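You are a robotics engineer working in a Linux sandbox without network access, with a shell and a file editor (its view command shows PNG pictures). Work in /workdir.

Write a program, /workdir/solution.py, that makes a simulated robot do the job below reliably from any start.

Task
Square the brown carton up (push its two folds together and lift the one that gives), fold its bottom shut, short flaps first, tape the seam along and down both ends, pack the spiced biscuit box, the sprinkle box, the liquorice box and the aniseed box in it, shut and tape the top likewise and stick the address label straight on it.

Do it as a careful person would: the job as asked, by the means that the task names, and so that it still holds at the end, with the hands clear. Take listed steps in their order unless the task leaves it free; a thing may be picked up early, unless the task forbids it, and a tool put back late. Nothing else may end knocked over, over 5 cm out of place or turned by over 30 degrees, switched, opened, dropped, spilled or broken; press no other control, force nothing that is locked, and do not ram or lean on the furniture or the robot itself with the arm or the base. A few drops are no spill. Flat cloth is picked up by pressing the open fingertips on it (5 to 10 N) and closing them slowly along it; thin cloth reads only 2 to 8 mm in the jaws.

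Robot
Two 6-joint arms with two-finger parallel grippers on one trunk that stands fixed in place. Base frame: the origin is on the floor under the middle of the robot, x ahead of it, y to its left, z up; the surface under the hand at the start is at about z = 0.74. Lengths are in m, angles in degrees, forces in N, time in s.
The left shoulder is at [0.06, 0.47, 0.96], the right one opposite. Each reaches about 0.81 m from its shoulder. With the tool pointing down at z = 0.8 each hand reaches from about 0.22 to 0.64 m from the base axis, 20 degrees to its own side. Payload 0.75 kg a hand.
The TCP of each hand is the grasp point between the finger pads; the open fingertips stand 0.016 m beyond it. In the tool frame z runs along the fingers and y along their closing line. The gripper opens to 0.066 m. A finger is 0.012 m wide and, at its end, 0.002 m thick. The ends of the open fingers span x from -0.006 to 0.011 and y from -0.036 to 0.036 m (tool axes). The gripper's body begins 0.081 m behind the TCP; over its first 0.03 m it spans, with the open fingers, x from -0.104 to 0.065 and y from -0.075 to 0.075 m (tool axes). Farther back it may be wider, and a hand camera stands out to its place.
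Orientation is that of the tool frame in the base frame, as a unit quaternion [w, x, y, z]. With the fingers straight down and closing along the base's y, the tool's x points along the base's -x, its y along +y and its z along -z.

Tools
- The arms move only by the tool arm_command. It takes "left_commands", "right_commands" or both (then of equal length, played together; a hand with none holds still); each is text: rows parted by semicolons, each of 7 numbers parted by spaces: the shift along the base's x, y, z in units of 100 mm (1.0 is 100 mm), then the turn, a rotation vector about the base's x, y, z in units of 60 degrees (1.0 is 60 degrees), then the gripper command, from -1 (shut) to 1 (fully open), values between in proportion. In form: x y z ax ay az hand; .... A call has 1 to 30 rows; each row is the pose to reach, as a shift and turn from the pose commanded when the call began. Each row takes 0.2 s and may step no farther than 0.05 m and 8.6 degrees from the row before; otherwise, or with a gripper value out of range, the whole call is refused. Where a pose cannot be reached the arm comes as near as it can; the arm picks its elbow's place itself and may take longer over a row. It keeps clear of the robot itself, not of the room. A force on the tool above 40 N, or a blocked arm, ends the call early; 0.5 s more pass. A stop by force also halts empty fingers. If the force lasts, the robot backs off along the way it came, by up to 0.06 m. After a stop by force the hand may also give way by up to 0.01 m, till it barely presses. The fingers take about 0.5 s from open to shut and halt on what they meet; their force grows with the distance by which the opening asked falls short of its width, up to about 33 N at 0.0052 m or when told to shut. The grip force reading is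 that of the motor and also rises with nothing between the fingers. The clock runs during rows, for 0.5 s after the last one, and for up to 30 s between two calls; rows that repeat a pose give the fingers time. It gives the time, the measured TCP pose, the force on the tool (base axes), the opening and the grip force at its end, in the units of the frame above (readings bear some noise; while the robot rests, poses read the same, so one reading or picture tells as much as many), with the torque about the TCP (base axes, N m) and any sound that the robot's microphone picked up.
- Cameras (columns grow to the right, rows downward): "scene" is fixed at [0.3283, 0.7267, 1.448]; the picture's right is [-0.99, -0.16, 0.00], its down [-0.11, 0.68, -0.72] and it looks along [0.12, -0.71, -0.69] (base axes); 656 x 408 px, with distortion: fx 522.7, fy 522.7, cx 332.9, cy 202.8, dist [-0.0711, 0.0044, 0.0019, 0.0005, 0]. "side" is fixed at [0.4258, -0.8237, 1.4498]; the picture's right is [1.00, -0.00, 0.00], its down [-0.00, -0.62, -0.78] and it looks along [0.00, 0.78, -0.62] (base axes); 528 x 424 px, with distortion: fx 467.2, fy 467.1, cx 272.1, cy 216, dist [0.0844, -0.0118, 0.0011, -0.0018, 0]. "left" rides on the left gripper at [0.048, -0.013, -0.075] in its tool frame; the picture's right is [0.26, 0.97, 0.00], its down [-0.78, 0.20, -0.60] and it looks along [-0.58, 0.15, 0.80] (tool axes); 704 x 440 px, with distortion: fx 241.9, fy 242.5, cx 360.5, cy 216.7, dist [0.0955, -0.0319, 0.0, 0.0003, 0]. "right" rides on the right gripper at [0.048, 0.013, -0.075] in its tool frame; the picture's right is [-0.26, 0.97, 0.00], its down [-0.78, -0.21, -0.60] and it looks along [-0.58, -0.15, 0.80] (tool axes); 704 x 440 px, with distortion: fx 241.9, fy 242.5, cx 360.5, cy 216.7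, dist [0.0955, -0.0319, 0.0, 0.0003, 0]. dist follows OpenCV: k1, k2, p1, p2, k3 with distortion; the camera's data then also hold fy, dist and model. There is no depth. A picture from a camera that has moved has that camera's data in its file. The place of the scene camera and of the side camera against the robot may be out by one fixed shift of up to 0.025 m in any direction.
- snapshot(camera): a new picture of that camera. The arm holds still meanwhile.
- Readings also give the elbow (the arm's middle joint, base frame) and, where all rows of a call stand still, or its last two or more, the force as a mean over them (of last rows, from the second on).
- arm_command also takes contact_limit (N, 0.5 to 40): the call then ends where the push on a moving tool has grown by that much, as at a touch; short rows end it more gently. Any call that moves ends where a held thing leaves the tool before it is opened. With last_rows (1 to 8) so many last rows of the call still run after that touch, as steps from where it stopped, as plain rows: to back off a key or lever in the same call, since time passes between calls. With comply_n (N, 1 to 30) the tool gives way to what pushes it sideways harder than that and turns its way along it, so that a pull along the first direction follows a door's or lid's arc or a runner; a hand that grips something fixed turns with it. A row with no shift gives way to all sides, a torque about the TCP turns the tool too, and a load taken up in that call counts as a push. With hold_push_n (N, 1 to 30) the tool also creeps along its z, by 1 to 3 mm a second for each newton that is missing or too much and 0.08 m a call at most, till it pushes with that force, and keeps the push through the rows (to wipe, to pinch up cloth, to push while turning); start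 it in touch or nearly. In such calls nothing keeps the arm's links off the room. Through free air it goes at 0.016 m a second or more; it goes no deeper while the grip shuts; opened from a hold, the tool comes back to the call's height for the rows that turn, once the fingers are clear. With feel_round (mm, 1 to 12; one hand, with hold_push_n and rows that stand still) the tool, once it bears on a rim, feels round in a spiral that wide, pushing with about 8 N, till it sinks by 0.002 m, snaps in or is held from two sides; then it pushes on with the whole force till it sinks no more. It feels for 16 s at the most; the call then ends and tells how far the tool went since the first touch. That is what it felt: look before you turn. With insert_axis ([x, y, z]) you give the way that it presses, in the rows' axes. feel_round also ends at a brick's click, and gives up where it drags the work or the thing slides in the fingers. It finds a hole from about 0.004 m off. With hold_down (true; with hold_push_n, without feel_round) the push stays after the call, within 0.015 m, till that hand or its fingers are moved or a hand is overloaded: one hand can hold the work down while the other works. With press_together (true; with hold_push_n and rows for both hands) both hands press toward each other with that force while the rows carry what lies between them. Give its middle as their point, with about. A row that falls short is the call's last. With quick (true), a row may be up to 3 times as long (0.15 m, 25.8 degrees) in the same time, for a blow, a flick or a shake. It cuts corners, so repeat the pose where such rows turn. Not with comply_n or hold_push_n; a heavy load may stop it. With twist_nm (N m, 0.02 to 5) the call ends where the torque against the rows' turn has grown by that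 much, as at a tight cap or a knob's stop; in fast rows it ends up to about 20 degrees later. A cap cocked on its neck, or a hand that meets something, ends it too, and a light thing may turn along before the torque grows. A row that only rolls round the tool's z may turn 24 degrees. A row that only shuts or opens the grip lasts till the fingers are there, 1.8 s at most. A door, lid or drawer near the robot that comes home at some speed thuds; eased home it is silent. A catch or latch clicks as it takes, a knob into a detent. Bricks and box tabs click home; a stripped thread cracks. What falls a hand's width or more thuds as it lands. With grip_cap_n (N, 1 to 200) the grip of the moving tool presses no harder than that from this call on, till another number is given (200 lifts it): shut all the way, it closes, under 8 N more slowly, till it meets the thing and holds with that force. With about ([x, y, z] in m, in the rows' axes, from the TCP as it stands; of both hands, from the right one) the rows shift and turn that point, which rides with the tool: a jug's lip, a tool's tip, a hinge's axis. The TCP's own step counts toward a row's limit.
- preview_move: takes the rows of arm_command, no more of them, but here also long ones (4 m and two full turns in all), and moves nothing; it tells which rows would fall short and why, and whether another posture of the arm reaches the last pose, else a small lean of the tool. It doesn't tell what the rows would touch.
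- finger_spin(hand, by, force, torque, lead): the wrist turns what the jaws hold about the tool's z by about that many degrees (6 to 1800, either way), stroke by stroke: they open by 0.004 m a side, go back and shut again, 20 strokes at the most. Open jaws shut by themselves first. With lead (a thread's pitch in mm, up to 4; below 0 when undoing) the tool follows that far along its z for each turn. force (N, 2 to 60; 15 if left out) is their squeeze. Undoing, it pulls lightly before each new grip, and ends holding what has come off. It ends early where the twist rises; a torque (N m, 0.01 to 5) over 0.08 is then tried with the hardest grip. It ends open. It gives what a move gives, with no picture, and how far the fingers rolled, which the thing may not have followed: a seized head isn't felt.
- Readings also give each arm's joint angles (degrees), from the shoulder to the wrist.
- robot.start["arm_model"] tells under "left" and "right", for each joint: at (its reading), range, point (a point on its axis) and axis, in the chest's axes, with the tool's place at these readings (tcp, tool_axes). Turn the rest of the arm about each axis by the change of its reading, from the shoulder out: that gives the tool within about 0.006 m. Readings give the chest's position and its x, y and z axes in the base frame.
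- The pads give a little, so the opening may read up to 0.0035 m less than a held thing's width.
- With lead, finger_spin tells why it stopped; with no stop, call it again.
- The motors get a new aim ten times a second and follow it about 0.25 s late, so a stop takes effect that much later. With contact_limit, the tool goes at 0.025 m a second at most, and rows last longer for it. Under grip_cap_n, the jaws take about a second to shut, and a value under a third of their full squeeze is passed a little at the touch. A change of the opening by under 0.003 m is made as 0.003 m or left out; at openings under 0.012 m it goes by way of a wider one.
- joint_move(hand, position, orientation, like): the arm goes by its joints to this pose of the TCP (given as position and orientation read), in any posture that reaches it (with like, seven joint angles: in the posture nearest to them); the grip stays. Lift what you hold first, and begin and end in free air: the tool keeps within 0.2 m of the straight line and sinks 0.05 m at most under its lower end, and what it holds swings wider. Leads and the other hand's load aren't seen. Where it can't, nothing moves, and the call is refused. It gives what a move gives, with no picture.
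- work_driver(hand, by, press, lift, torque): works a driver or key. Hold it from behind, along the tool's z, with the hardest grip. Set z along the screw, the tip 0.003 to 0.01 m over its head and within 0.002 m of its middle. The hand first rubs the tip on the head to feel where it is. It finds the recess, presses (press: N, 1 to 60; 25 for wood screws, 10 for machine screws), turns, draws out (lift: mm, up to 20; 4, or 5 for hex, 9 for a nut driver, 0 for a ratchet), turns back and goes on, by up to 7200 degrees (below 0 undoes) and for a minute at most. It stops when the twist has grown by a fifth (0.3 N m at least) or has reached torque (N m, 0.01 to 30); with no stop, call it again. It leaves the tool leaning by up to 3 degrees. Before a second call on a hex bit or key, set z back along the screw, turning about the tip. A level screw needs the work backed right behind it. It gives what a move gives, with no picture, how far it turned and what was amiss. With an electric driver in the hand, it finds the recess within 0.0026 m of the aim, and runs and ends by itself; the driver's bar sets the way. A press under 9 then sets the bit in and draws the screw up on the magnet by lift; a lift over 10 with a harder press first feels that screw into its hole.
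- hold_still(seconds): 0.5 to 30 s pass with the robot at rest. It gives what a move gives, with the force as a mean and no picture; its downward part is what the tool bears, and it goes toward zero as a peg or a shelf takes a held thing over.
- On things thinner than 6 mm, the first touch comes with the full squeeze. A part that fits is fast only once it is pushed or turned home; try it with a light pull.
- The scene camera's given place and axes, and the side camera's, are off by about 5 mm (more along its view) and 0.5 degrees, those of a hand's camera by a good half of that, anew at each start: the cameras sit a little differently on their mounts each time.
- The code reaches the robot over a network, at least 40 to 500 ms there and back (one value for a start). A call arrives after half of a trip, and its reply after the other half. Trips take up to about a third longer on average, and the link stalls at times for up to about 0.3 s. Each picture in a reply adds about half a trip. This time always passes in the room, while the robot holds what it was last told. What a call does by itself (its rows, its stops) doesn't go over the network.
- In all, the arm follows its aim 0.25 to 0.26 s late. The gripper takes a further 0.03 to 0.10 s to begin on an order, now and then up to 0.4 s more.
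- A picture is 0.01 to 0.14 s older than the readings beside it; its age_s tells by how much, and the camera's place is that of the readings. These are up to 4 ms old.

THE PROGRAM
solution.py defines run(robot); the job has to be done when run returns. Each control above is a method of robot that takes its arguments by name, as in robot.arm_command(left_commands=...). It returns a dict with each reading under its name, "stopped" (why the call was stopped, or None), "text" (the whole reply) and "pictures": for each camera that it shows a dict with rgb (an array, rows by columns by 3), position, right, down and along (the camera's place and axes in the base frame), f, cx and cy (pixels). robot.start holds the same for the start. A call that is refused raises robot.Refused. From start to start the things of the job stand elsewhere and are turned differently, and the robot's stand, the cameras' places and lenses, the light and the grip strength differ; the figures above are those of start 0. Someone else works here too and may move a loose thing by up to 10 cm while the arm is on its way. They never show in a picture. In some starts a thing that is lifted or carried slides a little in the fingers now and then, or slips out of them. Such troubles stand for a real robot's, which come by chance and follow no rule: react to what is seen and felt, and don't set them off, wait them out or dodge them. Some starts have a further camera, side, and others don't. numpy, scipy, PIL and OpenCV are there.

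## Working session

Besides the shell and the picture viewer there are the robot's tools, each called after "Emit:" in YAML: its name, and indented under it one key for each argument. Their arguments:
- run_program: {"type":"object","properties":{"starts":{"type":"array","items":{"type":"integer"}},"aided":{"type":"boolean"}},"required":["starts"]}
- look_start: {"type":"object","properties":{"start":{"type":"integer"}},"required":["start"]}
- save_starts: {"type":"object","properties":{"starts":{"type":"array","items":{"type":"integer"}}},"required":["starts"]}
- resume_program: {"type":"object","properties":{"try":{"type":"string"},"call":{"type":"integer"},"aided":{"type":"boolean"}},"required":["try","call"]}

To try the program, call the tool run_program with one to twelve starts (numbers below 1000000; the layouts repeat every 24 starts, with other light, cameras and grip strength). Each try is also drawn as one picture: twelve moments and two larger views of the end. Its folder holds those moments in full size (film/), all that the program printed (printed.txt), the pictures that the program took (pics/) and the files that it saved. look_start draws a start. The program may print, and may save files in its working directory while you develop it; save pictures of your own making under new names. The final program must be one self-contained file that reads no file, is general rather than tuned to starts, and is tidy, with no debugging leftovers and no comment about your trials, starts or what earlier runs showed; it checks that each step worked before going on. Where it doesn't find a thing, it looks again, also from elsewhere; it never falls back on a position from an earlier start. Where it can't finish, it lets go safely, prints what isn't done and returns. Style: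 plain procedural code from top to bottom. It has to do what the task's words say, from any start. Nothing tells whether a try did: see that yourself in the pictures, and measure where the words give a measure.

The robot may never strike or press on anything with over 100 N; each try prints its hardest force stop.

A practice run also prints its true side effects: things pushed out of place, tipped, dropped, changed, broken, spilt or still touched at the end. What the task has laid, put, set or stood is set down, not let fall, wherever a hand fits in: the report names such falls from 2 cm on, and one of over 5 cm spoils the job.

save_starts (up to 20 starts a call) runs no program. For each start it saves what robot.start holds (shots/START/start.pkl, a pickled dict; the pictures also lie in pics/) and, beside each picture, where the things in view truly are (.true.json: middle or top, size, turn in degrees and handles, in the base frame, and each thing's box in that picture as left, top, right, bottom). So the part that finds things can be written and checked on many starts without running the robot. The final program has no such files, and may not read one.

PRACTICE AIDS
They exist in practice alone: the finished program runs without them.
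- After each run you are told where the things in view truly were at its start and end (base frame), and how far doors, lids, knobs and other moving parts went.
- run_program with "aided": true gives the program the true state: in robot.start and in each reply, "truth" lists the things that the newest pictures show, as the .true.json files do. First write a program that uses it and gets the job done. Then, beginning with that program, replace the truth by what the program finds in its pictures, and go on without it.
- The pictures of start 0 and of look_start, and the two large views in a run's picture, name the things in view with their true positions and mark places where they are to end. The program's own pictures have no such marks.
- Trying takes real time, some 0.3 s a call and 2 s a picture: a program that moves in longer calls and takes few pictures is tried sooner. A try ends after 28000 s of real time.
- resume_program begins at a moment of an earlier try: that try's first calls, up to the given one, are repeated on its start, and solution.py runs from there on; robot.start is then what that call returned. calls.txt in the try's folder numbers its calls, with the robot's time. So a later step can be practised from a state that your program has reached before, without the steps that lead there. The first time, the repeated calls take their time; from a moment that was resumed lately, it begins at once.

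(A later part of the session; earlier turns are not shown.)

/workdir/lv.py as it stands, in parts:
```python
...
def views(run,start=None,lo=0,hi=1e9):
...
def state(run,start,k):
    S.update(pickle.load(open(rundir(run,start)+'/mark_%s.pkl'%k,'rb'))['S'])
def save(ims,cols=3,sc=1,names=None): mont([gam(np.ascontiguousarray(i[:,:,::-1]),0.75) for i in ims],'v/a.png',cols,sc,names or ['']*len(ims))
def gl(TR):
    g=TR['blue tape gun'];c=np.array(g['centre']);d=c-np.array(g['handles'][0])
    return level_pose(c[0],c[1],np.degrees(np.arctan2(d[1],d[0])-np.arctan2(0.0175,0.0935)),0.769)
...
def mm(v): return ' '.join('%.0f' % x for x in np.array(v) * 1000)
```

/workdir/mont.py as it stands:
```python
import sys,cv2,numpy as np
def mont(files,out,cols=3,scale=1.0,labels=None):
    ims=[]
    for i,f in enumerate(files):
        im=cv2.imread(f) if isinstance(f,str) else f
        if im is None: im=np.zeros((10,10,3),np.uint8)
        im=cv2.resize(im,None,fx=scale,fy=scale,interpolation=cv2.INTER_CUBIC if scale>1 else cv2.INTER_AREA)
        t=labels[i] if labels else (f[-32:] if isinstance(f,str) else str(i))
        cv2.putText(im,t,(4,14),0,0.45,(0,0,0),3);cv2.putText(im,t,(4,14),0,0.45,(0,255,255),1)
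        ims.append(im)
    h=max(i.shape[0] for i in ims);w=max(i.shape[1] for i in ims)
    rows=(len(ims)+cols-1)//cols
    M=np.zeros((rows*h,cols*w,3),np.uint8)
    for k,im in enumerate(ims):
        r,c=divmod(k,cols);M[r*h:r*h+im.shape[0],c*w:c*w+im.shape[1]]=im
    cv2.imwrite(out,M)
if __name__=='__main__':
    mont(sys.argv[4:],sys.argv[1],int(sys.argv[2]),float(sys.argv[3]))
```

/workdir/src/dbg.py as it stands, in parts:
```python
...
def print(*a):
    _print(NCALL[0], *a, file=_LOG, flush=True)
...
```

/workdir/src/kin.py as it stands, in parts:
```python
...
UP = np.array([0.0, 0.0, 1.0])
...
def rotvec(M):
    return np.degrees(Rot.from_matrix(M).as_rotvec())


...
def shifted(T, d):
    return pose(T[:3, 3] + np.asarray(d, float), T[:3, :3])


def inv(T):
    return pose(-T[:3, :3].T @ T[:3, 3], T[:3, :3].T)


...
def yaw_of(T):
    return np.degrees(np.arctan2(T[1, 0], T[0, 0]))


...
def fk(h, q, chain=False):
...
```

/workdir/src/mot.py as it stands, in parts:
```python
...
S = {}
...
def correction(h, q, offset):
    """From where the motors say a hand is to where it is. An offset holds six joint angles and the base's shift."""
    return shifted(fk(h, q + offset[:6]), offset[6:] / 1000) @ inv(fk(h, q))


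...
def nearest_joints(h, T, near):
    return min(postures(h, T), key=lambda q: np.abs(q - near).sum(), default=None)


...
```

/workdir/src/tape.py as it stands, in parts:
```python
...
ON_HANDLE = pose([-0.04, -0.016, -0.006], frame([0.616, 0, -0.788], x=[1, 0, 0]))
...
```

```bash
cd /workdir && cat src/mot.py
```

```text
HANDS = ('left', 'right')
OPEN, SHUT = 0.066, 0.0
STICKING = np.array([0.24, 0.42, 0.38, 0.15, 0.11, 0.28])
SAG = np.array([0.0, 2.2, 1.5, 2.5, 1.65, 0.0])
S = {}


def call(name, **args):
    """One call to the robot; its readings are kept."""
    reply = getattr(S['robot'], name)(**args)
    if 'left_position' in reply:
        S['read'] = reply
    return reply


def read_pose(h):
    return pose(S['read'][h + '_position'], from_quat(S['read'][h + '_orientation']))


def read_joints(h):
    return np.delete(np.array(S['read'][h + '_joint angles']), 2)


def correction(h, q, offset):
    """From where the motors say a hand is to where it is. An offset holds six joint angles and the base's shift."""
    return shifted(fk(h, q + offset[:6]), offset[6:] / 1000) @ inv(fk(h, q))


def tool(h):
    return correction(h, read_joints(h), S['offset'][h]) @ read_pose(h)


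def force(h):
    return np.array(S['read'][h + '_ft_force'])


def opening(h):
    return S['read'][h + '_grip_width']


def levers(h, q):
    """How far the TCP rises per radian of each joint."""
    z = fk(h, q)[2, 3]
    return np.array([fk(h, q + d)[2, 3] - z for d in np.eye(6) * 0.1]) / np.radians(0.1)


def postures(h, T):
    return ik(h, shifted(T, -S['offset'][h][6:] / 1000))


def reached(h, q):
    return shifted(fk(h, q), S['offset'][h][6:] / 1000)


def nearest_joints(h, T, near):
    return min(postures(h, T), key=lambda q: np.abs(q - near).sum(), default=None)


def aim_here(h):
    S['aim'][h], S['q'][h] = tool(h), read_joints(h) + S['offset'][h][:6]


def holding_pose(h):
    """The commanded pose under which a free arm rests where it is."""
    return fk(h, read_joints(h) + SAG * levers(h, read_joints(h)))


def begin(robot):
    S.clear()
    S.update(robot=robot, read=robot.start, aim={}, sent={}, grip={}, q={}, lead={}, offset={}, mount={}, carried={})
    for h in HANDS:
        S['offset'][h], S['grip'][h], S['lead'][h] = np.zeros(9), OPEN, np.zeros(6)
        S['sent'][h] = holding_pose(h)
        aim_here(h)
    S['mount'] = {camera: np.zeros(6) for camera in robot.start['pictures']}


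def with_allowance(h, T):
    """The pose to command so that the soft, sticky joints come to rest at T."""
    q = nearest_joints(h, within_reach(h, T, 0.601), S['q'][h])
    if q is None:
        return inv(correction(h, S['q'][h] - S['offset'][h][:6], S['offset'][h])) @ T
    S['lead'][h] = np.clip(S['lead'][h] + 2 * (q - S['q'][h]), -STICKING, STICKING)
    S['q'][h] = q
    return fk(h, q - S['offset'][h][:6] + S['lead'][h] + SAG * levers(h, q))


def play(rows, **options):
    """Sends rows of (pose, opening) per hand. False if the motion was cut short."""
    count = len(next(iter(rows.values())))
    for first in range(0, count, 30):
        texts, sent = {}, {}
        for h, own in rows.items():
            A = B = S['sent'][h]
            lines = []
            for T, w in own[first:first + 30]:
                T = with_allowance(h, T)
                size = max(np.linalg.norm((T - B)[:3, 3]) / 0.0495, np.linalg.norm(rotvec(T[:3, :3] @ B[:3, :3].T)) / 8.5)
                B = between(B, T, 1 / max(size, 1.0))
                row = (*(10 * (B - A)[:3, 3]), *(rotvec(B[:3, :3] @ A[:3, :3].T) / 60), np.clip(w / 0.033 - 1, -1, 1))
                lines.append(' '.join('%.4f' % v for v in row))
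            texts[h + '_commands'], sent[h] = ';'.join(lines), B
        reply = call('arm_command', **texts, **options)
        cut = bool(reply['stopped']) or 'out of reach' in reply['text'] and max(apart(T, read_pose(h)) for h, T in sent.items()) > 0.035
        for h, own in rows.items():
            S['aim'][h], S['grip'][h] = own[first:first + 30][-1]
            S['sent'][h] = sent[h]
            q = nearest_joints(h, S['aim'][h], read_joints(h))
            S['q'][h] = S['q'][h] if q is None else q
            if cut:
                S['sent'][h] = read_pose(h) if reply['stopped'] else holding_pose(h)
                aim_here(h)
        if cut:
            return False
    return True


def go(*stations, step=0.04, turn=7.5, rest=0, may_stop=False, **options):
    """Moves through stations: dicts of hand -> pose and hand_grip -> opening. False if it was stopped and may be."""
    used = [h for h in HANDS if any(h in s or h + '_grip' in s for s in stations)]
    now = {h: (S['aim'][h], S['grip'][h]) for h in used}
    rows = {h: [] for h in used}
    for s in stations:
        goal = {h: (s.get(h, now[h][0]), s.get(h + '_grip', now[h][1])) for h in used}
        n = s.get('rows', 1)
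        for h in used:
            A, B = now[h][0], goal[h][0]
            n = max(n, np.linalg.norm(B[:3, 3] - A[:3, 3]) / s.get('step', step),
                    np.linalg.norm(rotvec(B[:3, :3] @ A[:3, :3].T)) / s.get('turn', turn))
        n = int(np.ceil(n - 1e-6))
        for h in used:
            rows[h] += [(between(now[h][0], goal[h][0], k / n), goal[h][1]) for k in range(1, n + 1)]
        now = goal
    for h in used:
        rows[h] += [now[h]] * rest
    done = play(rows, **options)
    if not done and not may_stop:
        raise RuntimeError('a move was cut short: %s' % (S['read']['stopped'] or 'out of reach'))
    return done


def leeway(h, q, poses):
    """The least room to the joints' ends and to a straight wrist while an arm follows poses from the angles q."""
    least, A = 30.0, reached(h, q)
    for B in poses:
        for s in (0.25, 0.5, 0.75, 1):
            q, before = nearest_joints(h, between(A, B, s), q), q
            if q is None or np.abs(q - before).max() > 60:
                return -1.0
            least = min(least, (q - JOINT_LO).min(), (JOINT_HI - q).min(), abs(q[4]))
        A = B
    return least


def posture(h, T, ahead=()):
    """The best joint angles for a pose from which further poses are to follow, or None."""
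    return max(postures(h, T), key=lambda q: min(leeway(h, q, [T, *ahead]), 12) - abs(q[3]) / 100, default=None)


def within_reach(h, T, reach=0.582):
    """The pose, drawn toward the shoulder as far as is needed."""
    wrist = T[:3, 3] - T[:3, 2] * HAND - SHOULDER[h] - S['offset'][h][6:] / 1000
    spare = np.sqrt(max(reach ** 2 - wrist[2] ** 2, 0.01)) / np.linalg.norm(wrist[:2])
    return shifted(T, min(spare - 1, 0) * wrist * [1, 1, 0])


def raised(h, T, height):
    return within_reach(h, shifted(T, max(height - T[2, 3], 0) * UP)) if T[2, 3] < height else T


def lifted(h, q, height):
    """Joint angles with the shoulder raised until the hand is at least at a height."""
    for _ in range(2):
        q = q - np.eye(6)[1] * np.clip(np.degrees((reached(h, q)[2, 3] - height) / min(levers(h, q)[1], -0.1)), 0, 30)
    return q


def swing(ends, height):
    """Stations along which arms go from one set of joint angles to another."""
    n = 1
    for h, (a, b) in ends.items():
        way = [fk(h, lifted(h, a + (b - a) * s, height)) for s in np.linspace(0, 1, 9)]
        n = max(n, np.abs(b - a).max() / 12)
        for A, B in zip(way, way[1:]):
            n = max(n, 8 * np.linalg.norm((B - A)[:3, 3]) / 0.04, 8 * np.linalg.norm(rotvec(B[:3, :3] @ A[:3, :3].T)) / 7.5)
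    return [{'step': 0.05, 'turn': 8.5, **{h: reached(h, lifted(h, a + (b - a) * s, height)) for h, (a, b) in ends.items()}}
            for s in np.linspace(0, 1, int(np.ceil(n)) + 1)[1:]]


def above(h, q, height):
    """The joint angles after a hand has risen to a height: straight up, or by the shoulder where the wrist would balk."""
    up = raised(h, reached(h, q), height)
    if leeway(h, q, [up]) > np.clip(leeway(h, q, [reached(h, q)]) - 1, 0, 10):
        return nearest_joints(h, up, q)
    return np.clip(lifted(h, q, height), JOINT_LO + 2, JOINT_HI - 2)


def travel(goals, height, ahead=None, **last):
    """Lifts hands to a height, swings them there along their joints and lowers them to their goals."""
    up, ends, flips = {}, {}, []
    for h, T in goals.items():
        q = posture(h, T, (ahead or {}).get(h, ()))
        if q is None:
            raise RuntimeError('a place is out of reach of the %s arm' % h)
        a, b = above(h, S['q'][h], height), above(h, q, height)
        up[h], ends[h] = reached(h, a), (a, b)
        if a[4] * b[4] < 0:
            before, after = a + (b - a) * a[4] / (a[4] - b[4]) + np.outer([14, -14], np.eye(6)[4]) * np.sign(a[4])
            flips += swing({h: (a, before)}, height) + swing({h: (before, after)}, height)
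            ends[h] = after, b
    go(up, *flips, *swing(ends, height), dict(goals, step=0.025, **last), rest=1)


def backed(T, distance):
    return shifted(T, -distance * T[:3, 2])


def grasp(h, T, width):
    """Goes on to a pose with open fingers and shuts them there."""
    go({h + '_grip': 0.05, 'rows': 2}, {h: T}, step=0.015, rest=1)
    settle({h: T})
    go({h + '_grip': SHUT, 'rows': 4})
    dprint('grasp %.1f' % (opening(h) * 1000))
    check_grip(h, width)


def holds(h, width):
    return max(width - 0.005, 0.0005) < opening(h) < width + 0.005


def check_grip(h, width):
    if not holds(h, width):
        raise RuntimeError('the %s hand does not hold what it should' % h)


def release(h, distance=0.05, gap=0.04):
    go({h + '_grip': gap, 'rows': 3}, {h: backed(S['aim'][h], distance)}, step=0.02)


def settle(goals, tolerance=0.0015, tries=2):
    """Makes up for the sag and friction of the joints, in free air."""
    for _ in range(tries):
        if max(np.linalg.norm((T - tool(h))[:3, 3]) for h, T in goals.items()) < tolerance:
            return
        for h in goals:
            shift, turn = (tool(h) - S['aim'][h])[:3, 3], tool(h)[:3, :3] @ S['aim'][h][:3, :3].T
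            if np.linalg.norm(shift) > 0.008 or np.linalg.norm(rotvec(turn)) > 2.5:
                S['sent'][h] = pose(S['sent'][h][:3, 3] + shift, turn @ S['sent'][h][:3, :3])
                aim_here(h)
        go(steer(goals, gain=0.9, limit=0.05), rest=1)


def press_down(h, T, newtons):
    """Sinks a hand toward a pose under the surface until it pushes with a force."""
    for _ in range(10):
        if force(h)[2] > newtons and tool(h)[2, 3] < T[2, 3] + 0.014:
            return
        go(steer({h: T}, limit=0.006), rest=1)


def camera_pose(view, offset, mount):
    T = view['read'] @ small_pose(mount)
    return T if offset is None else correction(view['camera'], view['q'], offset) @ T


def look(camera):
    view = make_view(call('snapshot', camera=camera)['pictures'][camera])
    view.update(camera=camera, read=view['T'])
    if camera in HANDS:
        view.update(q=read_joints(camera), opening=opening(camera), tool=read_pose(camera))
    view['T'] = camera_pose(view, S['offset'].get(camera), S['mount'][camera])
    return view


def look_round():
    return [look(camera) for camera in S['mount']]


def steer(goals, free=None, gain=0.7, limit=0.004):
    """One step that moves each hand's aim by what it is off its goal; a free direction is left as it is."""
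    station = {}
    for h, T in goals.items():
        miss = T[:3, 3] - tool(h)[:3, 3]
        if free is not None:
            miss -= free * (miss @ free)
        turn = np.clip(rotvec(T[:3, :3] @ tool(h)[:3, :3].T) * gain, -700 * limit, 700 * limit)
        A = S['aim'][h]
        station[h] = pose(A[:3, 3] + np.clip(gain * miss, -limit, limit), cv2.Rodrigues(np.radians(turn))[0] @ A[:3, :3])
    return station
```

```bash
cd /workdir && cat src/kin.py src/dbg.py src/devrun.py src/job.py; cat lg.sh
```

```text
import itertools

import numpy as np
import cv2
from scipy.ndimage import gaussian_filter1d
from scipy.optimize import least_squares
from scipy.spatial.transform import Rotation as Rot

UP = np.array([0.0, 0.0, 1.0])
TABLE = 0.74
SHOULDER = {'left': np.array([0.06, 0.47, 0.96]), 'right': np.array([0.06, -0.47, 0.96])}
MIRROR = {'left': -1.0, 'right': 1.0}
JOINT_LO = np.array([-175.0, -104.0, 2.0, -175.0, -105.0, -175.0])
JOINT_HI = np.array([175.0, 70.0, 157.0, 175.0, 126.0, 175.0])


def unit(v):
    v = np.asarray(v, float)
    return v / np.linalg.norm(v)


def rot(axis, deg):
    return cv2.Rodrigues(unit(axis) * np.radians(deg))[0]


def rotvec(M):
    return np.degrees(Rot.from_matrix(M).as_rotvec())


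def from_quat(q):
    return Rot.from_quat([q[1], q[2], q[3], q[0]]).as_matrix()


def frame(z, x=None, y=None):
    z = unit(z)
    if x is None:
        x = np.cross(y, z)
    x = unit(np.asarray(x, float) - z * np.dot(x, z))
    return np.column_stack([x, np.cross(z, x), z])


def pose(p, M=None):
    T = np.eye(4)
    T[:3, 3] = p
    if M is not None:
        T[:3, :3] = M
    return T


def shifted(T, d):
    return pose(T[:3, 3] + np.asarray(d, float), T[:3, :3])


def inv(T):
    return pose(-T[:3, :3].T @ T[:3, 3], T[:3, :3].T)


def at(T, p):
    return np.asarray(p, float) @ T[:3, :3].T + T[:3, 3]


def between(A, B, s):
    turn = cv2.Rodrigues(np.radians(rotvec(B[:3, :3] @ A[:3, :3].T)) * s)[0]
    return pose(A[:3, 3] + s * (B[:3, 3] - A[:3, 3]), turn @ A[:3, :3])


def yaw_of(T):
    return np.degrees(np.arctan2(T[1, 0], T[0, 0]))


def apart(A, B):
    """How far two poses differ at the most, for points within 0.12 m of them."""
    return np.linalg.norm((A - B)[:3, 3]) + 0.12 * np.radians(np.linalg.norm(rotvec(A[:3, :3].T @ B[:3, :3])))


def rx(a):
    c, s = np.cos(a), np.sin(a)
    return np.array([[1, 0, 0], [0, c, -s], [0, s, c]])


def ry(a):
    c, s = np.cos(a), np.sin(a)
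    return np.array([[c, 0, s], [0, 1, 0], [-s, 0, c]])


def rz(a):
    c, s = np.cos(a), np.sin(a)
    return np.array([[c, -s, 0], [s, c, 0], [0, 0, 1]])


TOOL_IN_FLANGE = np.array([[0, 0, 1.0], [0, 1, 0], [-1, 0, 0]])
UPPER_ARM = np.array([0.05955, 0, 0.3])
FOREARM, HAND = 0.3, 0.2


def fk(h, q, chain=False):
    m = MIRROR[h]
    a = np.radians(q)
    R2 = rz(m * a[0]) @ ry(a[1])
    elbow = SHOULDER[h] + R2 @ UPPER_ARM
    R3 = R2 @ ry(a[2] - np.pi / 2)
    wrist = elbow + R3[:, 0] * FOREARM
    R6 = R3 @ rx(m * a[3]) @ ry(a[4]) @ rx(m * a[5])
    T = pose(wrist + R6[:, 0] * HAND, R6 @ TOOL_IN_FLANGE)
    return (T, elbow, wrist) if chain else T


def ik(h, T):
    """Joint solutions (elbow up, facing forward), the usual wrist posture first."""
    m = MIRROR[h]
    w = T[:3, 3] - T[:3, 2] * HAND - SHOULDER[h]
    d, r, l1 = np.linalg.norm(w), np.hypot(w[0], w[1]), np.linalg.norm(UPPER_ARM)
    if not 0.1 < d < l1 + FOREARM - 0.002:
        return []
    yaw = np.arctan2(w[1], w[0])
    rise = np.arctan2(w[2], r) + np.arccos((l1 * l1 + d * d - FOREARM ** 2) / (2 * l1 * d))
    q2 = np.arctan2(UPPER_ARM[2], UPPER_ARM[0]) - rise
    pitch = -np.arctan2(w[2] - l1 * np.sin(rise), r - l1 * np.cos(rise))
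    W = (rz(yaw) @ ry(pitch)).T @ T[:3, :3] @ TOOL_IN_FLANGE.T
    out = []
    for s in (1, -1):
        q5 = s * np.arccos(np.clip(W[0, 0], -1, 1))
        q4 = np.arctan2(s * W[1, 0], -s * W[2, 0])
        q6 = np.arctan2(s * W[0, 1], s * W[0, 2])
        q = np.degrees([m * yaw, q2, pitch - q2 + np.pi / 2, m * q4, q5, m * q6])
        if np.all(q > JOINT_LO) and np.all(q < JOINT_HI):
            out.append(q)
    return out


def small_pose(x):
    """A pose from a shift in mm and a rotation vector in degrees."""
    return pose(np.asarray(x[:3]) / 1000, cv2.Rodrigues(np.radians(x[3:6]))[0])


# ---- development only ----
import pickle, os, sys, traceback, time as _time
np.set_printoptions(precision=3, suppress=True, linewidth=200)
TR = {}
NCALL = [0]
_LOG = open('log.txt', 'w')
_print = print
def print(*a):
    _print(NCALL[0], *a, file=_LOG, flush=True)
_call = call
def call(name, **args):
    r = _call(name, **args)
    NCALL[0] += 1
    if r.get('heard') and any(k not in ('rip', 'snap') for k in str(r['heard']).replace(',', ' ').split()): print('  heard', r['heard'])
    if name in ('arm_command', 'joint_move'):
        if r['stopped']: print('  STOP', r['stopped'][:110])
        for l in r['text'].split('\n'):
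            if not any(l.startswith(k) for k in ('stop', 'heard', 'time', 'left_', 'right_', 'chest', 'left joints', 'right joints')): print('  TEXT', l[:200], *[(read_joints(h).round(), S['q'][h].round()) for h in HANDS if h in l])
    for t in r.get('truth', []) or []:
        o = TR.get(t['name'])
        if o and 'centre' in t and ('box' in t['name'] or t['name'] in ('brown carton', 'blue tape gun', 'label feeder')):
            d = np.linalg.norm(np.subtract(o['centre'], t['centre']))
            if d > 0.008 and t['name'].split()[-2] not in S.get('what', '') and not ('tape' in t['name'] and 'tape' in S.get('what', '')) and (t['name'] != 'brown carton' or 'room' in S.get('what', '') or 'find' in S.get('what', '')):
                print('  MOVED since', o['t'], t['name'][:14], o['centre'], t['centre'], o['yaw'], t['yaw'])
        TR[t['name']] = dict(t, t=NCALL[0])
    return r
def mark(name):
    pickle.dump({'S': {k: v for k, v in S.items() if k not in ('robot', 'read', 'views', 'watched', 'carried')}, 'n': NCALL[0], 'TR': TR}, open('mark_%s.pkl' % name, 'wb'))
def ang(n):
    t = TR.get('brown carton ' + n)
    return '?' if t is None else '%.0f' % t['now'] + ('' if t['t'] == NCALL[0] else '~')
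def mm(v): return ' '.join('%.0f' % x for x in np.array(v) * 1000)
def fl():
    if 'brown carton' not in TR: return ''
    c = TR['brown carton']
    return 'C[%s] y%.0f t%.0f w%s ' % (mm(c['centre']), c['yaw'], c['tilt'], ang('left wall')) + ' '.join(k + ang(s + ' ' + S.get('end', 'bottom') + ' flap') for k, s in zip('LRFB', ('left', 'right', 'front', 'back')))
def ff(): return 'F%s%s' % (force('left').round().astype(int), force('right').round().astype(int))
def dprint(n): print(' ', n, '|', fl(), ff())
def show(n, quiet=0): print('   .', n, 'w', ang('left wall'), ff())
def gauged(p): return at(S.get('gauge', np.eye(4)), p)
def st(aim):
    s = ''
    g = TR.get('blue tape gun')
    if g and g['t'] == NCALL[0]:
        c = gauged(g['centre']); T = tool('right') @ inv(ON_HANDLE)
        d = unit(c - gauged(g['handles'][0])); Z = unit(T[:3, 2] - d * (d @ T[:3, 2]))
        G = pose(c, frame(Z, x=rot(Z, -np.degrees(np.arctan2(0.0175, 0.0935))) @ d))
        s = mm(at(inv(S['E']), at(G, ROLLER)) - [0, 0, TOP])
    print('   .', mm(aim), '|', mm(roller(S['E'], tool('right'))), '|', s, '|', mm(TR['brown carton']['centre'][:2]) if TR else '', 'F%.0f' % force('right')[2], 'M%.2f' % (np.array(S['read']['right_ft_torque']) @ S['E'][:3, 0]), S['read'].get('heard') or '')
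KEEP = []
_look = look
def look(c):
    v = _look(c)
    KEEP.append(dict({k: x for k, x in v.items() if k != 'rgb'}, TR=dict(TR), n=NCALL[0], tag=S.get('what'), maybe=list(S.get('maybe', [])), gauge=S.get('gauge')))
    return v
def keep(): pickle.dump(KEEP, open('views.pkl', 'wb'))


_carton_state = carton_state
def carton_state(views):
    q, state = _carton_state(views)
    s = ''
    if state:
        level, p = state
        s = '%s [%s] y%.0f a%.0f %s' % ({TABLE: 'lying', TALL: 'tall', SQUAT: 'squat'}[level], mm(p[:2]), p[2], p[3], p[4:8].round().astype(int))
        if 'brown carton' in TR:
            c = TR['brown carton']; walls = carton_shape(level)(p)[[0, 3]].mean(1)
            e = min((w - gauged(c['centre']) for w in walls), key=np.linalg.norm)
            s += ' ERR %s y%.1f' % (mm(e[:2]), (p[2] - c['yaw'] - yaw_of(S.get('gauge', np.eye(4)))) % 180 - 90)
        S['E'] = level_pose(*p[:3], level)
    dprint('watch q%.2f %s' % (q, s))
    return q, state
_calibrate = calibrate
def calibrate(views, place, *a):
    r = _calibrate(views, place, *a)
    if 'brown carton' in TR:
        c = TR['brown carton']; T = level_pose(*c['centre'][:2], c['yaw'] + 90)
        S['gauge'] = r[0] @ inv(T); print('  gauge', mm((r[0] - T)[:2, 3]), '%.1f' % yaw_of(S['gauge']))
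    return r
def run(robot):
    begin(robot)
    for t in robot.start.get('truth', []) or []: TR[t['name']] = dict(t, t=0)
    if RESUME is not None:
        old = pickle.loads(RESUME)
        S.update(old['S']); NCALL[0] = old['n']
        for k, v in old['TR'].items(): TR.setdefault(k, v)
        S.setdefault('gun home', S['tape gun'])
    try:
        for k, (what, *step) in enumerate(JOB):
            if k < S.get('step', 0): continue
            S.update(step=k, what=what, end='top' if k > 9 else 'bottom'); mark(str(k))
            if k >= STOP_AT: break
            print('== %d %s t=%.0f' % (k, what, S['read']['time']))
            if not persist(*step):
                print('NOT DONE', what); _print('NOT DONE', what)
                break
        else:
            _print('all done'); print('ALL DONE')
        persist(withdraw)
    except Exception:
        print(traceback.format_exc()); _print('crash')
    keep()


JOB = [('find the things', survey),
       *[('make room round the ' + name, make_room, name) for name in BOXES],
       ('square the carton up', square_up),
       ('stand the carton on end', stand_on_end),
       ('fold the bottom shut', fold_flaps),
       ('tape the bottom', tape_seam, 'tape bottom'),
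       ('turn the carton over', turn_over),
       *[('pack the ' + name, pack, name) for name in BOXES],
       ('fold the top shut', fold_flaps),
       ('tape the top', tape_seam, 'tape top'),
       ('put the tape gun back', put_gun_home),
       ('stick the label on', stick_label)]


def persist(step, *args):
    """Calls a step, which looks and then acts, until it reports its work done. After trouble the hands withdraw first."""
    troubled = False
    for _ in range(7):
        try:
            if troubled:
                withdraw()
            troubled = False
            if step(*args):
                return True
        except (RuntimeError, S['robot'].Refused) as trouble:
            print('Trouble:', trouble)
            troubled = True
    return False


def run(robot):
    begin(robot)
    for k, (_, *step) in enumerate(JOB):
        if not persist(*step):
            print('Not done:', '; '.join(what for what, *_ in JOB[k:]))
            break
    persist(withdraw)
#!/bin/bash
# lg.sh run:start from to  (step numbers)
d=runs/$(printf %03d ${1%:*})_start${1#*:}
grep -v '^[0-9]*    \. ' $d/log.txt | grep -v 'bare \[0\.[ 0]*0\.[ 0]*0\.[ 0.]*\]' | sed -n "/== ${2:-0} /,/== ${3:-99} /p" | sed -e 's/(the readings are from.*//' -e 's/the force on the tool passed its limit//' -e 's/~//g' -e 's/  */ /g' -e 's/\[ /[/g' | grep -v 'Trouble: a move was cut short: stopped' | cut -c1-${W:-150}
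```

```bash
cd /workdir && W=220 ./lg.sh 112:0 | head -70; sed -n 228,240p runs/112_start0/calls.txt | cut -c1-300
```

```text
228 359.4 s arm_command
229 361.0 s arm_command
230 363.2 s arm_command
231 365.2 s arm_command
232 372.0 s arm_command
233 372.1 s snapshot
234 372.3 s snapshot
235 372.5 s snapshot
236 372.7 s snapshot
237 375.1 s arm_command
238 376.3 s arm_command
239 377.6 s arm_command
240 378.8 s arm_command
```

```bash
cd /workdir && cut -c1-260 runs/112_start0/log.txt | grep -v '^[0-9]*    \. ' | head -70; ls runs/112_start0 runs/112_start0/pics | head -60
```

```text
197 == 8 tape the bottom t=325
202   watch q0.87 tall [334 -81] y24 a-2 [46 53 80 83] ERR -2 1 y0.4 | C[254 -113 876] y-66 t90 w89 L88 R88 F44 B50 F[ 5 -3  2][6 0 2]
207   bare [0. 0. 0. 0.] | C[254 -113 876] y-66 t90 w89 L88 R88 F44 B50 F[ 2 -1  2][ 1 -1  2]
208   caged | C[257 -110 876] y-66 t90 w88 L88 R88 F44 B50 F[-4 10  2][-5 -6  2]
209   shoved | C[328 -159 876] y-42 t90 w88 L88 R88 F44 B50 F[ 4 -3 -1][-5 -2  0]
215   watch q0.90 tall [387 -98] y48 a-2 [44 50 77 78] ERR -2 1 y0.6 | C[328 -160 876] y-42 t90 w88 L88 R88 F44 B50 F[-4  1 -2][-7  1 -4]
220   search tape gun 0.98 | C[328 -160 876] y-42 t90 w88 L88 R88 F44 B50 F[-3  1 -1][2 0 0]
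225   gun 0.88 4 | C[328 -160 876] y-42 t90 w88 L88 R88 F44 B50 F[-2  0 -1][2 0 2]
229   grasp 21.6 | C[328 -160 876] y-42 t90 w88 L88 R88 F44 B50 F[-2  0  0][-2  2  0]
236   gun 0.87 7 | C[328 -160 876] y-42 t90 w88 L88 R88 F44 B50 F[-1  0  0][1 0 1]
237   STOP stopped in row 7 (right hand): the force on the tool passed its limit at 44 N (the readings are from after the
237 Trouble: a move was cut short: stopped in row 7 (right hand): the force on the tool passed its limit at 44 N (the readings are from after the stop); the commanded pose is now the measured one
248   watch q0.89 tall [388 -98] y48 a-1 [44 50 73 76] ERR -1 -0 y0.7 | C[328 -160 876] y-42 t90 w88 L88 R88 F44 B50 F[-6  4 -2][-6  0 -3]
253   search tape gun 0.98 | C[328 -160 876] y-42 t90 w88 L88 R88 F44 B50 F[-4  2 -2][6 0 1]
258   gun 0.92 4 | C[328 -160 876] y-42 t90 w88 L88 R88 F44 B50 F[-3  2 -1][0 0 2]
259   STOP stopped in row 7 (right hand): the force on the tool passed its limit at 40 N (the readings are from after the
259 Trouble: a move was cut short: stopped in row 7 (right hand): the force on the tool passed its limit at 40 N (the readings are from after the stop); the commanded pose is now the measured one
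271   watch q0.88 tall [388 -99] y48 a-1 [44 50 72 72] ERR -1 -1 y0.8 | C[328 -160 876] y-42 t90 w88 L88 R88 F44 B50 F[-8  2 -3][-7  0 -3]
276   search tape gun 0.97 | C[328 -160 876] y-42 t90 w88 L88 R88 F44 B50 F[-5  2 -2][ 4 -1  2]
281   gun 0.94 3 | C[328 -160 876] y-42 t90 w88 L88 R88 F44 B50 F[-4  1 -2][2 0 2]
282   STOP stopped in row 7 (right hand): the force on the tool passed its limit at 40 N (the readings are from after the
282 Trouble: a move was cut short: stopped in row 7 (right hand): the force on the tool passed its limit at 40 N (the readings are from after the stop); the commanded pose is now the measured one
293   watch q0.87 tall [388 -99] y48 a-2 [44 50 73 72] ERR -1 -1 y0.7 | C[328 -160 876] y-42 t90 w88 L88 R88 F44 B50 F[-7  2 -3][-5  1 -3]
298   search tape gun 0.96 | C[328 -160 876] y-42 t90 w88 L88 R88 F44 B50 F[-4  2 -1][6 0 1]
303   gun 0.92 4 | C[328 -160 876] y-42 t90 w88 L88 R88 F44 B50 F[-2  1  0][ 1 -1  2]
305   STOP stopped in row 2 (right hand): the force on the tool passed its limit at 52 N (the readings are from after the
305 Trouble: a move was cut short: stopped in row 2 (right hand): the force on the tool passed its limit at 52 N (the readings are from after the stop); the commanded pose is now the measured one
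316   watch q0.87 tall [388 -98] y48 a-1 [44 50 72 74] ERR -0 -1 y0.7 | C[328 -160 876] y-42 t90 w88 L88 R88 F44 B50 F[-6  1 -3][-4  0 -1]
321   search tape gun 0.97 | C[328 -160 876] y-42 t90 w88 L88 R88 F44 B50 F[-4  3 -2][ 6 -1  2]
323   TEXT right hand out of reach, approached as far as the arm can: row 7 (row 7: the arm can't take that pose from this posture; short by 0.012 m and 4.0 degrees) (array([ -7.,   4., 127.,  84.,   2.,  73.]), array([ -6.,  17., 135.,  58., -15., 139.]))
323 Trouble: a move was cut short: out of reach
335   watch q0.87 tall [388 -99] y49 a-1 [44 50 70 71] ERR -0 -1 y1.0 | C[328 -160 876] y-42 t90 w88 L88 R88 F44 B50 F[-7  3 -3][-6  1 -2]
340   search tape gun 0.97 | C[328 -160 876] y-42 t90 w88 L88 R88 F44 B50 F[-4  2 -2][6 0 1]
346   gun 0.86 4 | C[328 -160 876] y-42 t90 w88 L88 R88 F44 B50 F[-2  1 -2][ 1 -1  2]
350   grasp 21.8 | C[328 -160 876] y-42 t90 w88 L88 R88 F44 B50 F[-2  1 -1][-1  0  0]
355   held 0.66 | C[328 -160 876] y-42 t90 w88 L88 R88 F44 B50 F[0 0 2][-7 -2 -7]
359   bare [0. 0. 0. 0.] | C[328 -160 876] y-42 t90 w88 L88 R88 F44 B50 F[0 0 2][-7 -2 -7]
430 NOT DONE tape the bottom
runs/112_start0:
calls.txt
film
film.png
log.txt
mark_8.pkl
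pics
printed.txt
solution.py
views.pkl

runs/112_start0/pics:
228_side.json
228_side.png
230_left.json
230_left.png
231_right.json
231_right.png
232_scene.json
232_scene.png
233_side.json
233_side.png
235_left.json
235_left.png
236_right.json
236_right.png
237_scene.json
237_scene.png
238_side.json
238_side.png
243_left.json
243_left.png
244_right.json
244_right.png
245_scene.json
245_scene.png
246_side.json
246_side.png
248_left.json
248_left.png
249_right.json
249_right.png
250_scene.json
250_scene.png
251_side.json
251_side.png
253_left.json
253_left.png
254_right.json
254_right.png
255_scene.json
255_scene.png
256_side.json
256_side.png
264_left.json
264_left.png
265_right.json
265_right.png
266_scene.json
266_scene.png
```

```bash
cd /workdir && cat lv.py | head -50; cat sh.py; ls runs/112_start0/pics | grep png | tr '\n' ' ' | cut -c1-900
```

```text
PARTS='kin cam mot see sq stand flap turn tape pack label find watch start'.split()
import sys,glob,json,pickle,os
exec(''.join(open('/workdir/src/%s.py'%p).read() for p in PARTS))
from dev import gam,draw
from mont import mont
np.set_printoptions(precision=3,suppress=True,linewidth=200)
def dprint(*a): print(*a)
def rundir(run,start=None): return [x for x in sorted(glob.glob('/workdir/runs/%03d_*'%run)) if start is None or x.endswith('start%d'%start)][0]
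def views(run,start=None,lo=0,hi=1e9):
    d=rundir(run,start);A=pickle.load(open(d+'/views.pkl','rb'))
    fs=sorted(glob.glob(d+'/pics/*.png'),key=lambda f:int(os.path.basename(f).split('_')[0]))[-len(A):]
    V=[]
    for v,f in zip(A,fs):
        assert f.endswith(v['camera']+'.png')
        if lo<=v['n']<=hi:
            for k in ('colours','clear'): v.pop(k,0)
            v['rgb']=np.ascontiguousarray(cv2.imread(f)[:,:,::-1]);V.append(v)
    return V
def state(run,start,k):
    S.update(pickle.load(open(rundir(run,start)+'/mark_%s.pkl'%k,'rb'))['S'])
def save(ims,cols=3,sc=1,names=None): mont([gam(np.ascontiguousarray(i[:,:,::-1]),0.75) for i in ims],'v/a.png',cols,sc,names or ['']*len(ims))
def gl(TR):
    g=TR['blue tape gun'];c=np.array(g['centre']);d=c-np.array(g['handles'][0])
    return level_pose(c[0],c[1],np.degrees(np.arctan2(d[1],d[0])-np.arctan2(0.0175,0.0935)),0.769)
def dif(A,B,m=360):
    D=inv(B)@A;return '%3.0f %3.0f %5.1f'%(*(D[:2,3]*1000),(np.degrees(np.arctan2(D[1,0],D[0,0]))+m/2)%m-m/2)
def dots(v,P,col=(255,0,255),im=None,r=1):
    im=v['rgb'].copy() if im is None else im
    for p in project(v,np.reshape(P,(-1,3))):
        if np.isfinite(p).all(): cv2.circle(im,(int(round(p[0])),int(round(p[1]))),r,col,-1)
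    return im
def over(v,faces,col=(255,0,255),im=None):
    colours(v);sm=rim_samples(faces);k,_=on_silhouette(v,sm)
    return dots(v,sm[k,0],col,im)
def mm(v): return ' '.join('%.0f' % x for x in np.array(v) * 1000)
# usage: sh.py run cols scale [index list or camera filter]
from dev import *
d=sorted(glob.glob('runs/%03d_*'%int(sys.argv[1].split(':')[0])))
if ':' in sys.argv[1]: d=[x for x in d if x.endswith('start'+sys.argv[1].split(':')[1])]
d=d[0]
fs=[f for f in sorted(glob.glob(d+'/pics/*.png')) if '/000_' not in f]
sel=sys.argv[4:]
if sel and sel[0]=='film': fs=sorted(glob.glob(d+'/film/*.png'));sel=sel[1:]
if sel and sel[0]=='own': fs=sorted(glob.glob(d+'/*.png')+glob.glob(d+'/*.jpg'));fs=[f for f in fs if 'film' not in f];sel=sel[1:]
if sel and not sel[0].lstrip('-').replace(':','').replace('-','').isdigit(): fs=[f for f in fs if sel[0] in os.path.basename(f)];sel=sel[1:]
if sel:
    o=[]
    for s in sel:
        if ':' in s: o+=fs[slice(*[int(x) if x else None for x in s.split(':')])]
        else: o.append(fs[int(s)])
    fs=o
print(len(fs))
mont([gam(cv2.imread(f),0.75) for f in fs],'v/a.png',int(sys.argv[2]),float(sys.argv[3]),[os.path.basename(f) for f in fs])
228_side.png 230_left.png 231_right.png 232_scene.png 233_side.png 235_left.png 236_right.png 237_scene.png 238_side.png 243_left.png 244_right.png 245_scene.png 246_side.png 248_left.png 249_right.png 250_scene.png 251_side.png 253_left.png 254_right.png 255_scene.png 256_side.png 264_left.png 265_right.png 266_scene.png 267_side.png 276_left.png 277_right.png 278_scene.png 279_side.png 281_left.png 282_right.png 283_scene.png 284_side.png 286_left.png 287_right.png 288_scene.png 289_side.png 299_left.png 300_right.png 301_scene.png 302_side.png 304_left.png 305_right.png 306_scene.png 307_side.png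 309_left.png 310_right.png 311_scene.png 312_side.png 321_left.png 322_right.png 323_scene.png 324_side.png 326_left.png 327_right.png 328_scene.png 329_side.png 331_left.png 332_right.png 333_scene.png 334_side.png 344_left.png 345_right.png 346_scene.png 347_side.png 349_left.png 350_right.
```

```bash
cd /workdir && cat > t13.py <<'E'
from lv import *
V=views(112,0,233,236)
state(112,0,8)
for v in V:
    if 'q' in v: print(v['camera'],v['n'],v['q'].round(), v['tool'][:3,3])
V2=views(112,0,343,346)
for v in V2:
    if 'q' in v: print(v['camera'],v['n'],v['q'].round(), v['tool'][:3,3])
print(gl(V[-1]['TR'])[:3,3], yaw_of(gl(V[-1]['TR'])), gl(V2[-1]['TR'])[:3,3], yaw_of(gl(V2[-1]['TR'])))
save([v['rgb'] for v in V[1:]+V2[1:]],3,0.8)
E
python3 t13.py
```

```text
left 233 [  26.   16.   69.   34.   82. -100.] [0.442 0.158 1.097]
right 234 [  -3.    9.  149. -119.   23.  -31.] [ 0.375 -0.556  0.809]
left 343 [ 26.  15.  70.  34.  83. -99.] [0.435 0.16  1.105]
right 344 [ -8.  18. 135.  59. -14. 141.] [ 0.445 -0.565  0.798]
[ 0.417 -0.538  0.769] -20.852353614469557 [ 0.493 -0.555  0.769] -27.12695125357777
```

View /workdir/v/a.png

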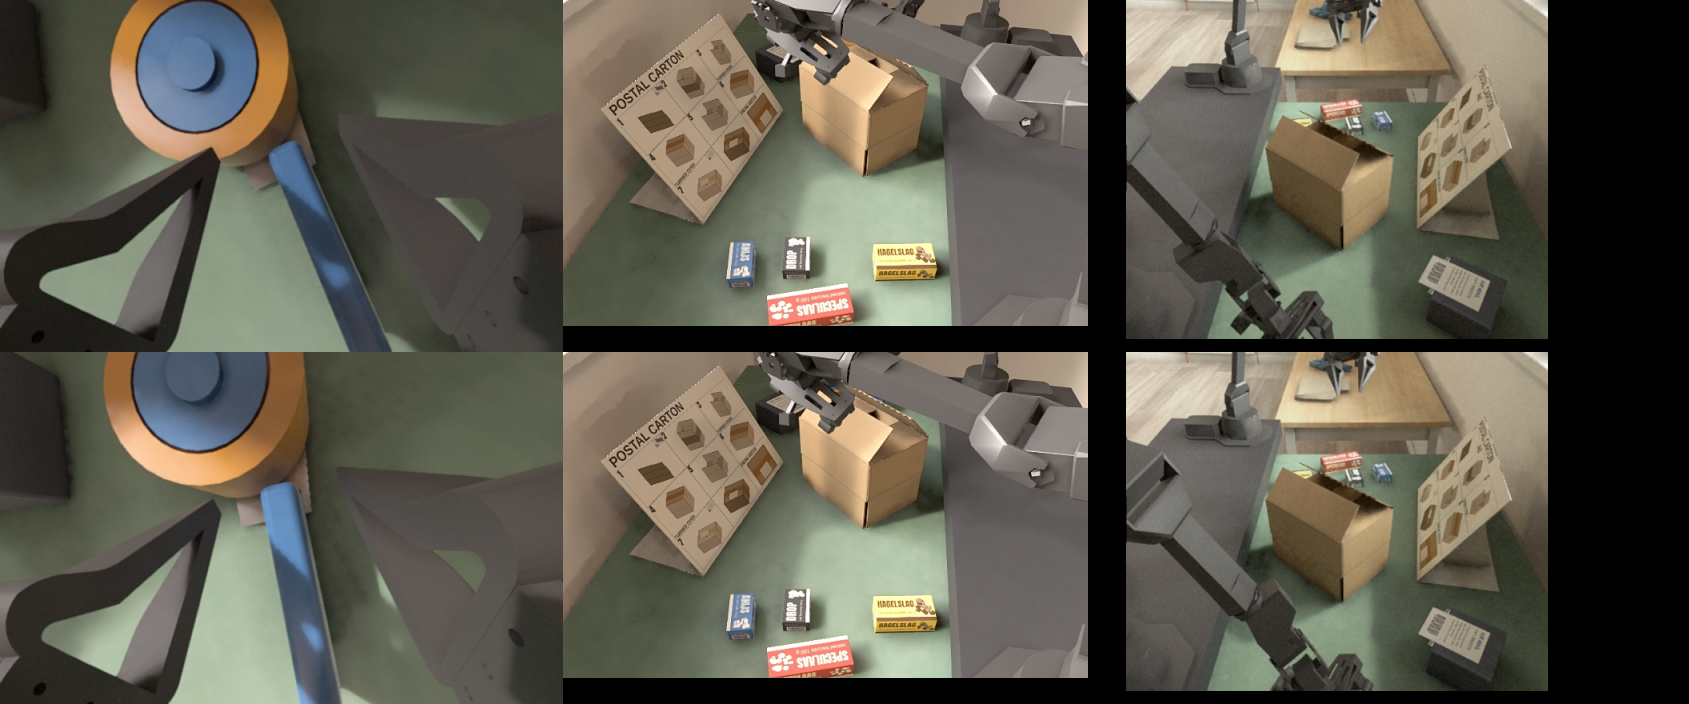

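```bash
cd /workdir && cat > t13.py <<'E'
from lv import *
V=views(112,0,200,360)
state(112,0,8)
for v in V:
    if v['camera']=='right':
        G=gl(v['TR'])
        print(v['n'],v['q'].round(), mm(v['tool'][:3,3]),'gun',mm(G[:3,3]),'%.0f'%yaw_of(G), v['TR']['blue tape gun']['t'], v['TR']['blue tape gun']['tilt'])
        if v['tool'][2,3]<0.83 and abs(v['tool'][2,2])<0.9:
            T=correction('right',v['q'],S['offset']['right'])@v['tool']
            q=v['q']
            print('   rel', mm((inv(G)@T)[:3,3]), rotvec((inv(G@ON_HANDLE)@T)[:3,:3]).round())
            for d in (0.015,0.03,0.045):
                q=nearest_joints('right',shifted(T,-d*UP),q); print('     ',None if q is None else q.round(), mm(fk('right',q,True)[2]))
E
python3 t13.py
```

```text
200 [   1.    4.   85.   41.  100. -108.] 404 -334 1109 gun 357 -540 769 -21 169 0
205 [ 29.  -9. 142.  48.  30. -76.] 302 -253 899 gun 357 -540 769 -21 169 0
213 [  -2.   11.   76.   41.  101. -117.] 448 -354 1109 gun 357 -540 769 -21 169 0
218 [ -6.   2.  95.  -5.  96. -51.] 378 -517 1026 gun 357 -540 769 -21 218 0
223 [-16.   4. 140.   5.  37.   3.] 306 -532 812 gun 357 -540 769 -21 223 0
234 [  -3.    9.  149. -119.   23.  -31.] 375 -556 809 gun 417 -538 769 -21 234 0
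   rel -36 -18 40 [-7.  0.  9.]
      [  -2.   13.  149. -131.   24.  -21.] 277 -476 952
      [  -2.   17.  149. -137.   27.  -15.] 277 -476 937
      [  -2.   21.  149. -141.   30.  -10.] 277 -476 922
246 [  -2.   12.   73.   40.  102. -115.] 452 -356 1116 gun 436 -543 769 -23 246 0
251 [ -4.   0.  96.  -6.  91. -47.] 393 -512 1032 gun 436 -543 769 -23 251 0
256 [  -9.   10.  147. -144.   19.  -20.] 398 -562 815 gun 436 -543 769 -23 256 0
   rel -34 -19 45 [0. 1. 0.]
      [  -7.   14.  147. -153.   21.  -13.] 285 -499 954
      [  -7.   17.  147. -157.   24.   -9.] 285 -499 939
      [  -7.   21.  147. -160.   28.   -6.] 285 -499 924
269 [  -2.   12.   74.   41.  102. -116.] 452 -354 1114 gun 454 -548 769 -25 263 0
274 [ -1.  -4. 100. -10.  85. -57.] 393 -507 1031 gun 454 -548 769 -25 274 0
279 [  -8.   12.  143. -134.   17.  -29.] 416 -564 815 gun 454 -548 769 -25 279 0
   rel -34 -17 45 [ 1.  1. -0.]
      [  -6.   15.  143. -145.   19.  -19.] 306 -498 955
      [  -6.   19.  143. -150.   22.  -14.] 306 -498 940
      [  -6.   22.  143. -154.   25.  -10.] 306 -498 925
291 [  -2.   12.   73.   41.  102. -116.] 455 -355 1117 gun 475 -551 769 -25 286 0
296 [ -1.  -4. 101. -11.  82. -56.] 400 -510 1034 gun 475 -551 769 -25 296 0
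301 [  -8.   14.  138. -126.   16.  -36.] 436 -568 815 gun 475 -551 769 -25 301 0
   rel -34 -18 46 [ 0.  1. -0.]
      [  -6.   17.  138. -138.   17.  -26.] 327 -500 956
      [  -6.   20.  138. -144.   19.  -19.] 327 -500 941
      [  -6.   24.  138. -149.   22.  -15.] 327 -500 926
314 [  -2.   12.   73.   41.  102. -116.] 455 -354 1116 gun 493 -555 769 -27 309 0
319 [ -1.  -0.  96. -10.  84. -57.] 419 -513 1035 gun 493 -555 769 -27 319 0
333 [  -2.   11.   78.   42.  101. -119.] 446 -356 1104 gun 493 -555 769 -27 327 0
338 [ -5.   4.  92.  -5.  83. -47.] 438 -522 1021 gun 493 -555 769 -27 338 0
344 [ -8.  18. 135.  59. -14. 141.] 445 -565 798 gun 493 -555 769 -27 344 0
   rel -40 -21 32 [ 1. -1. -0.]
      [ -6.  21. 135.  46. -16. 151.] 343 -502 945
      [ -6.  24. 135.  40. -18. 158.] 343 -502 930
      [ -6.  27. 134.  35. -21. 163.] 343 -502 915
355 [ 16.  18.  62.  29.  70. -34.] 556 -236 1130 gun 555 -251 769 -115 355 80
357 [ 16.  18.  62.  29.  70. -34.] 556 -236 1130 gun 555 -251 769 -115 357 80
```

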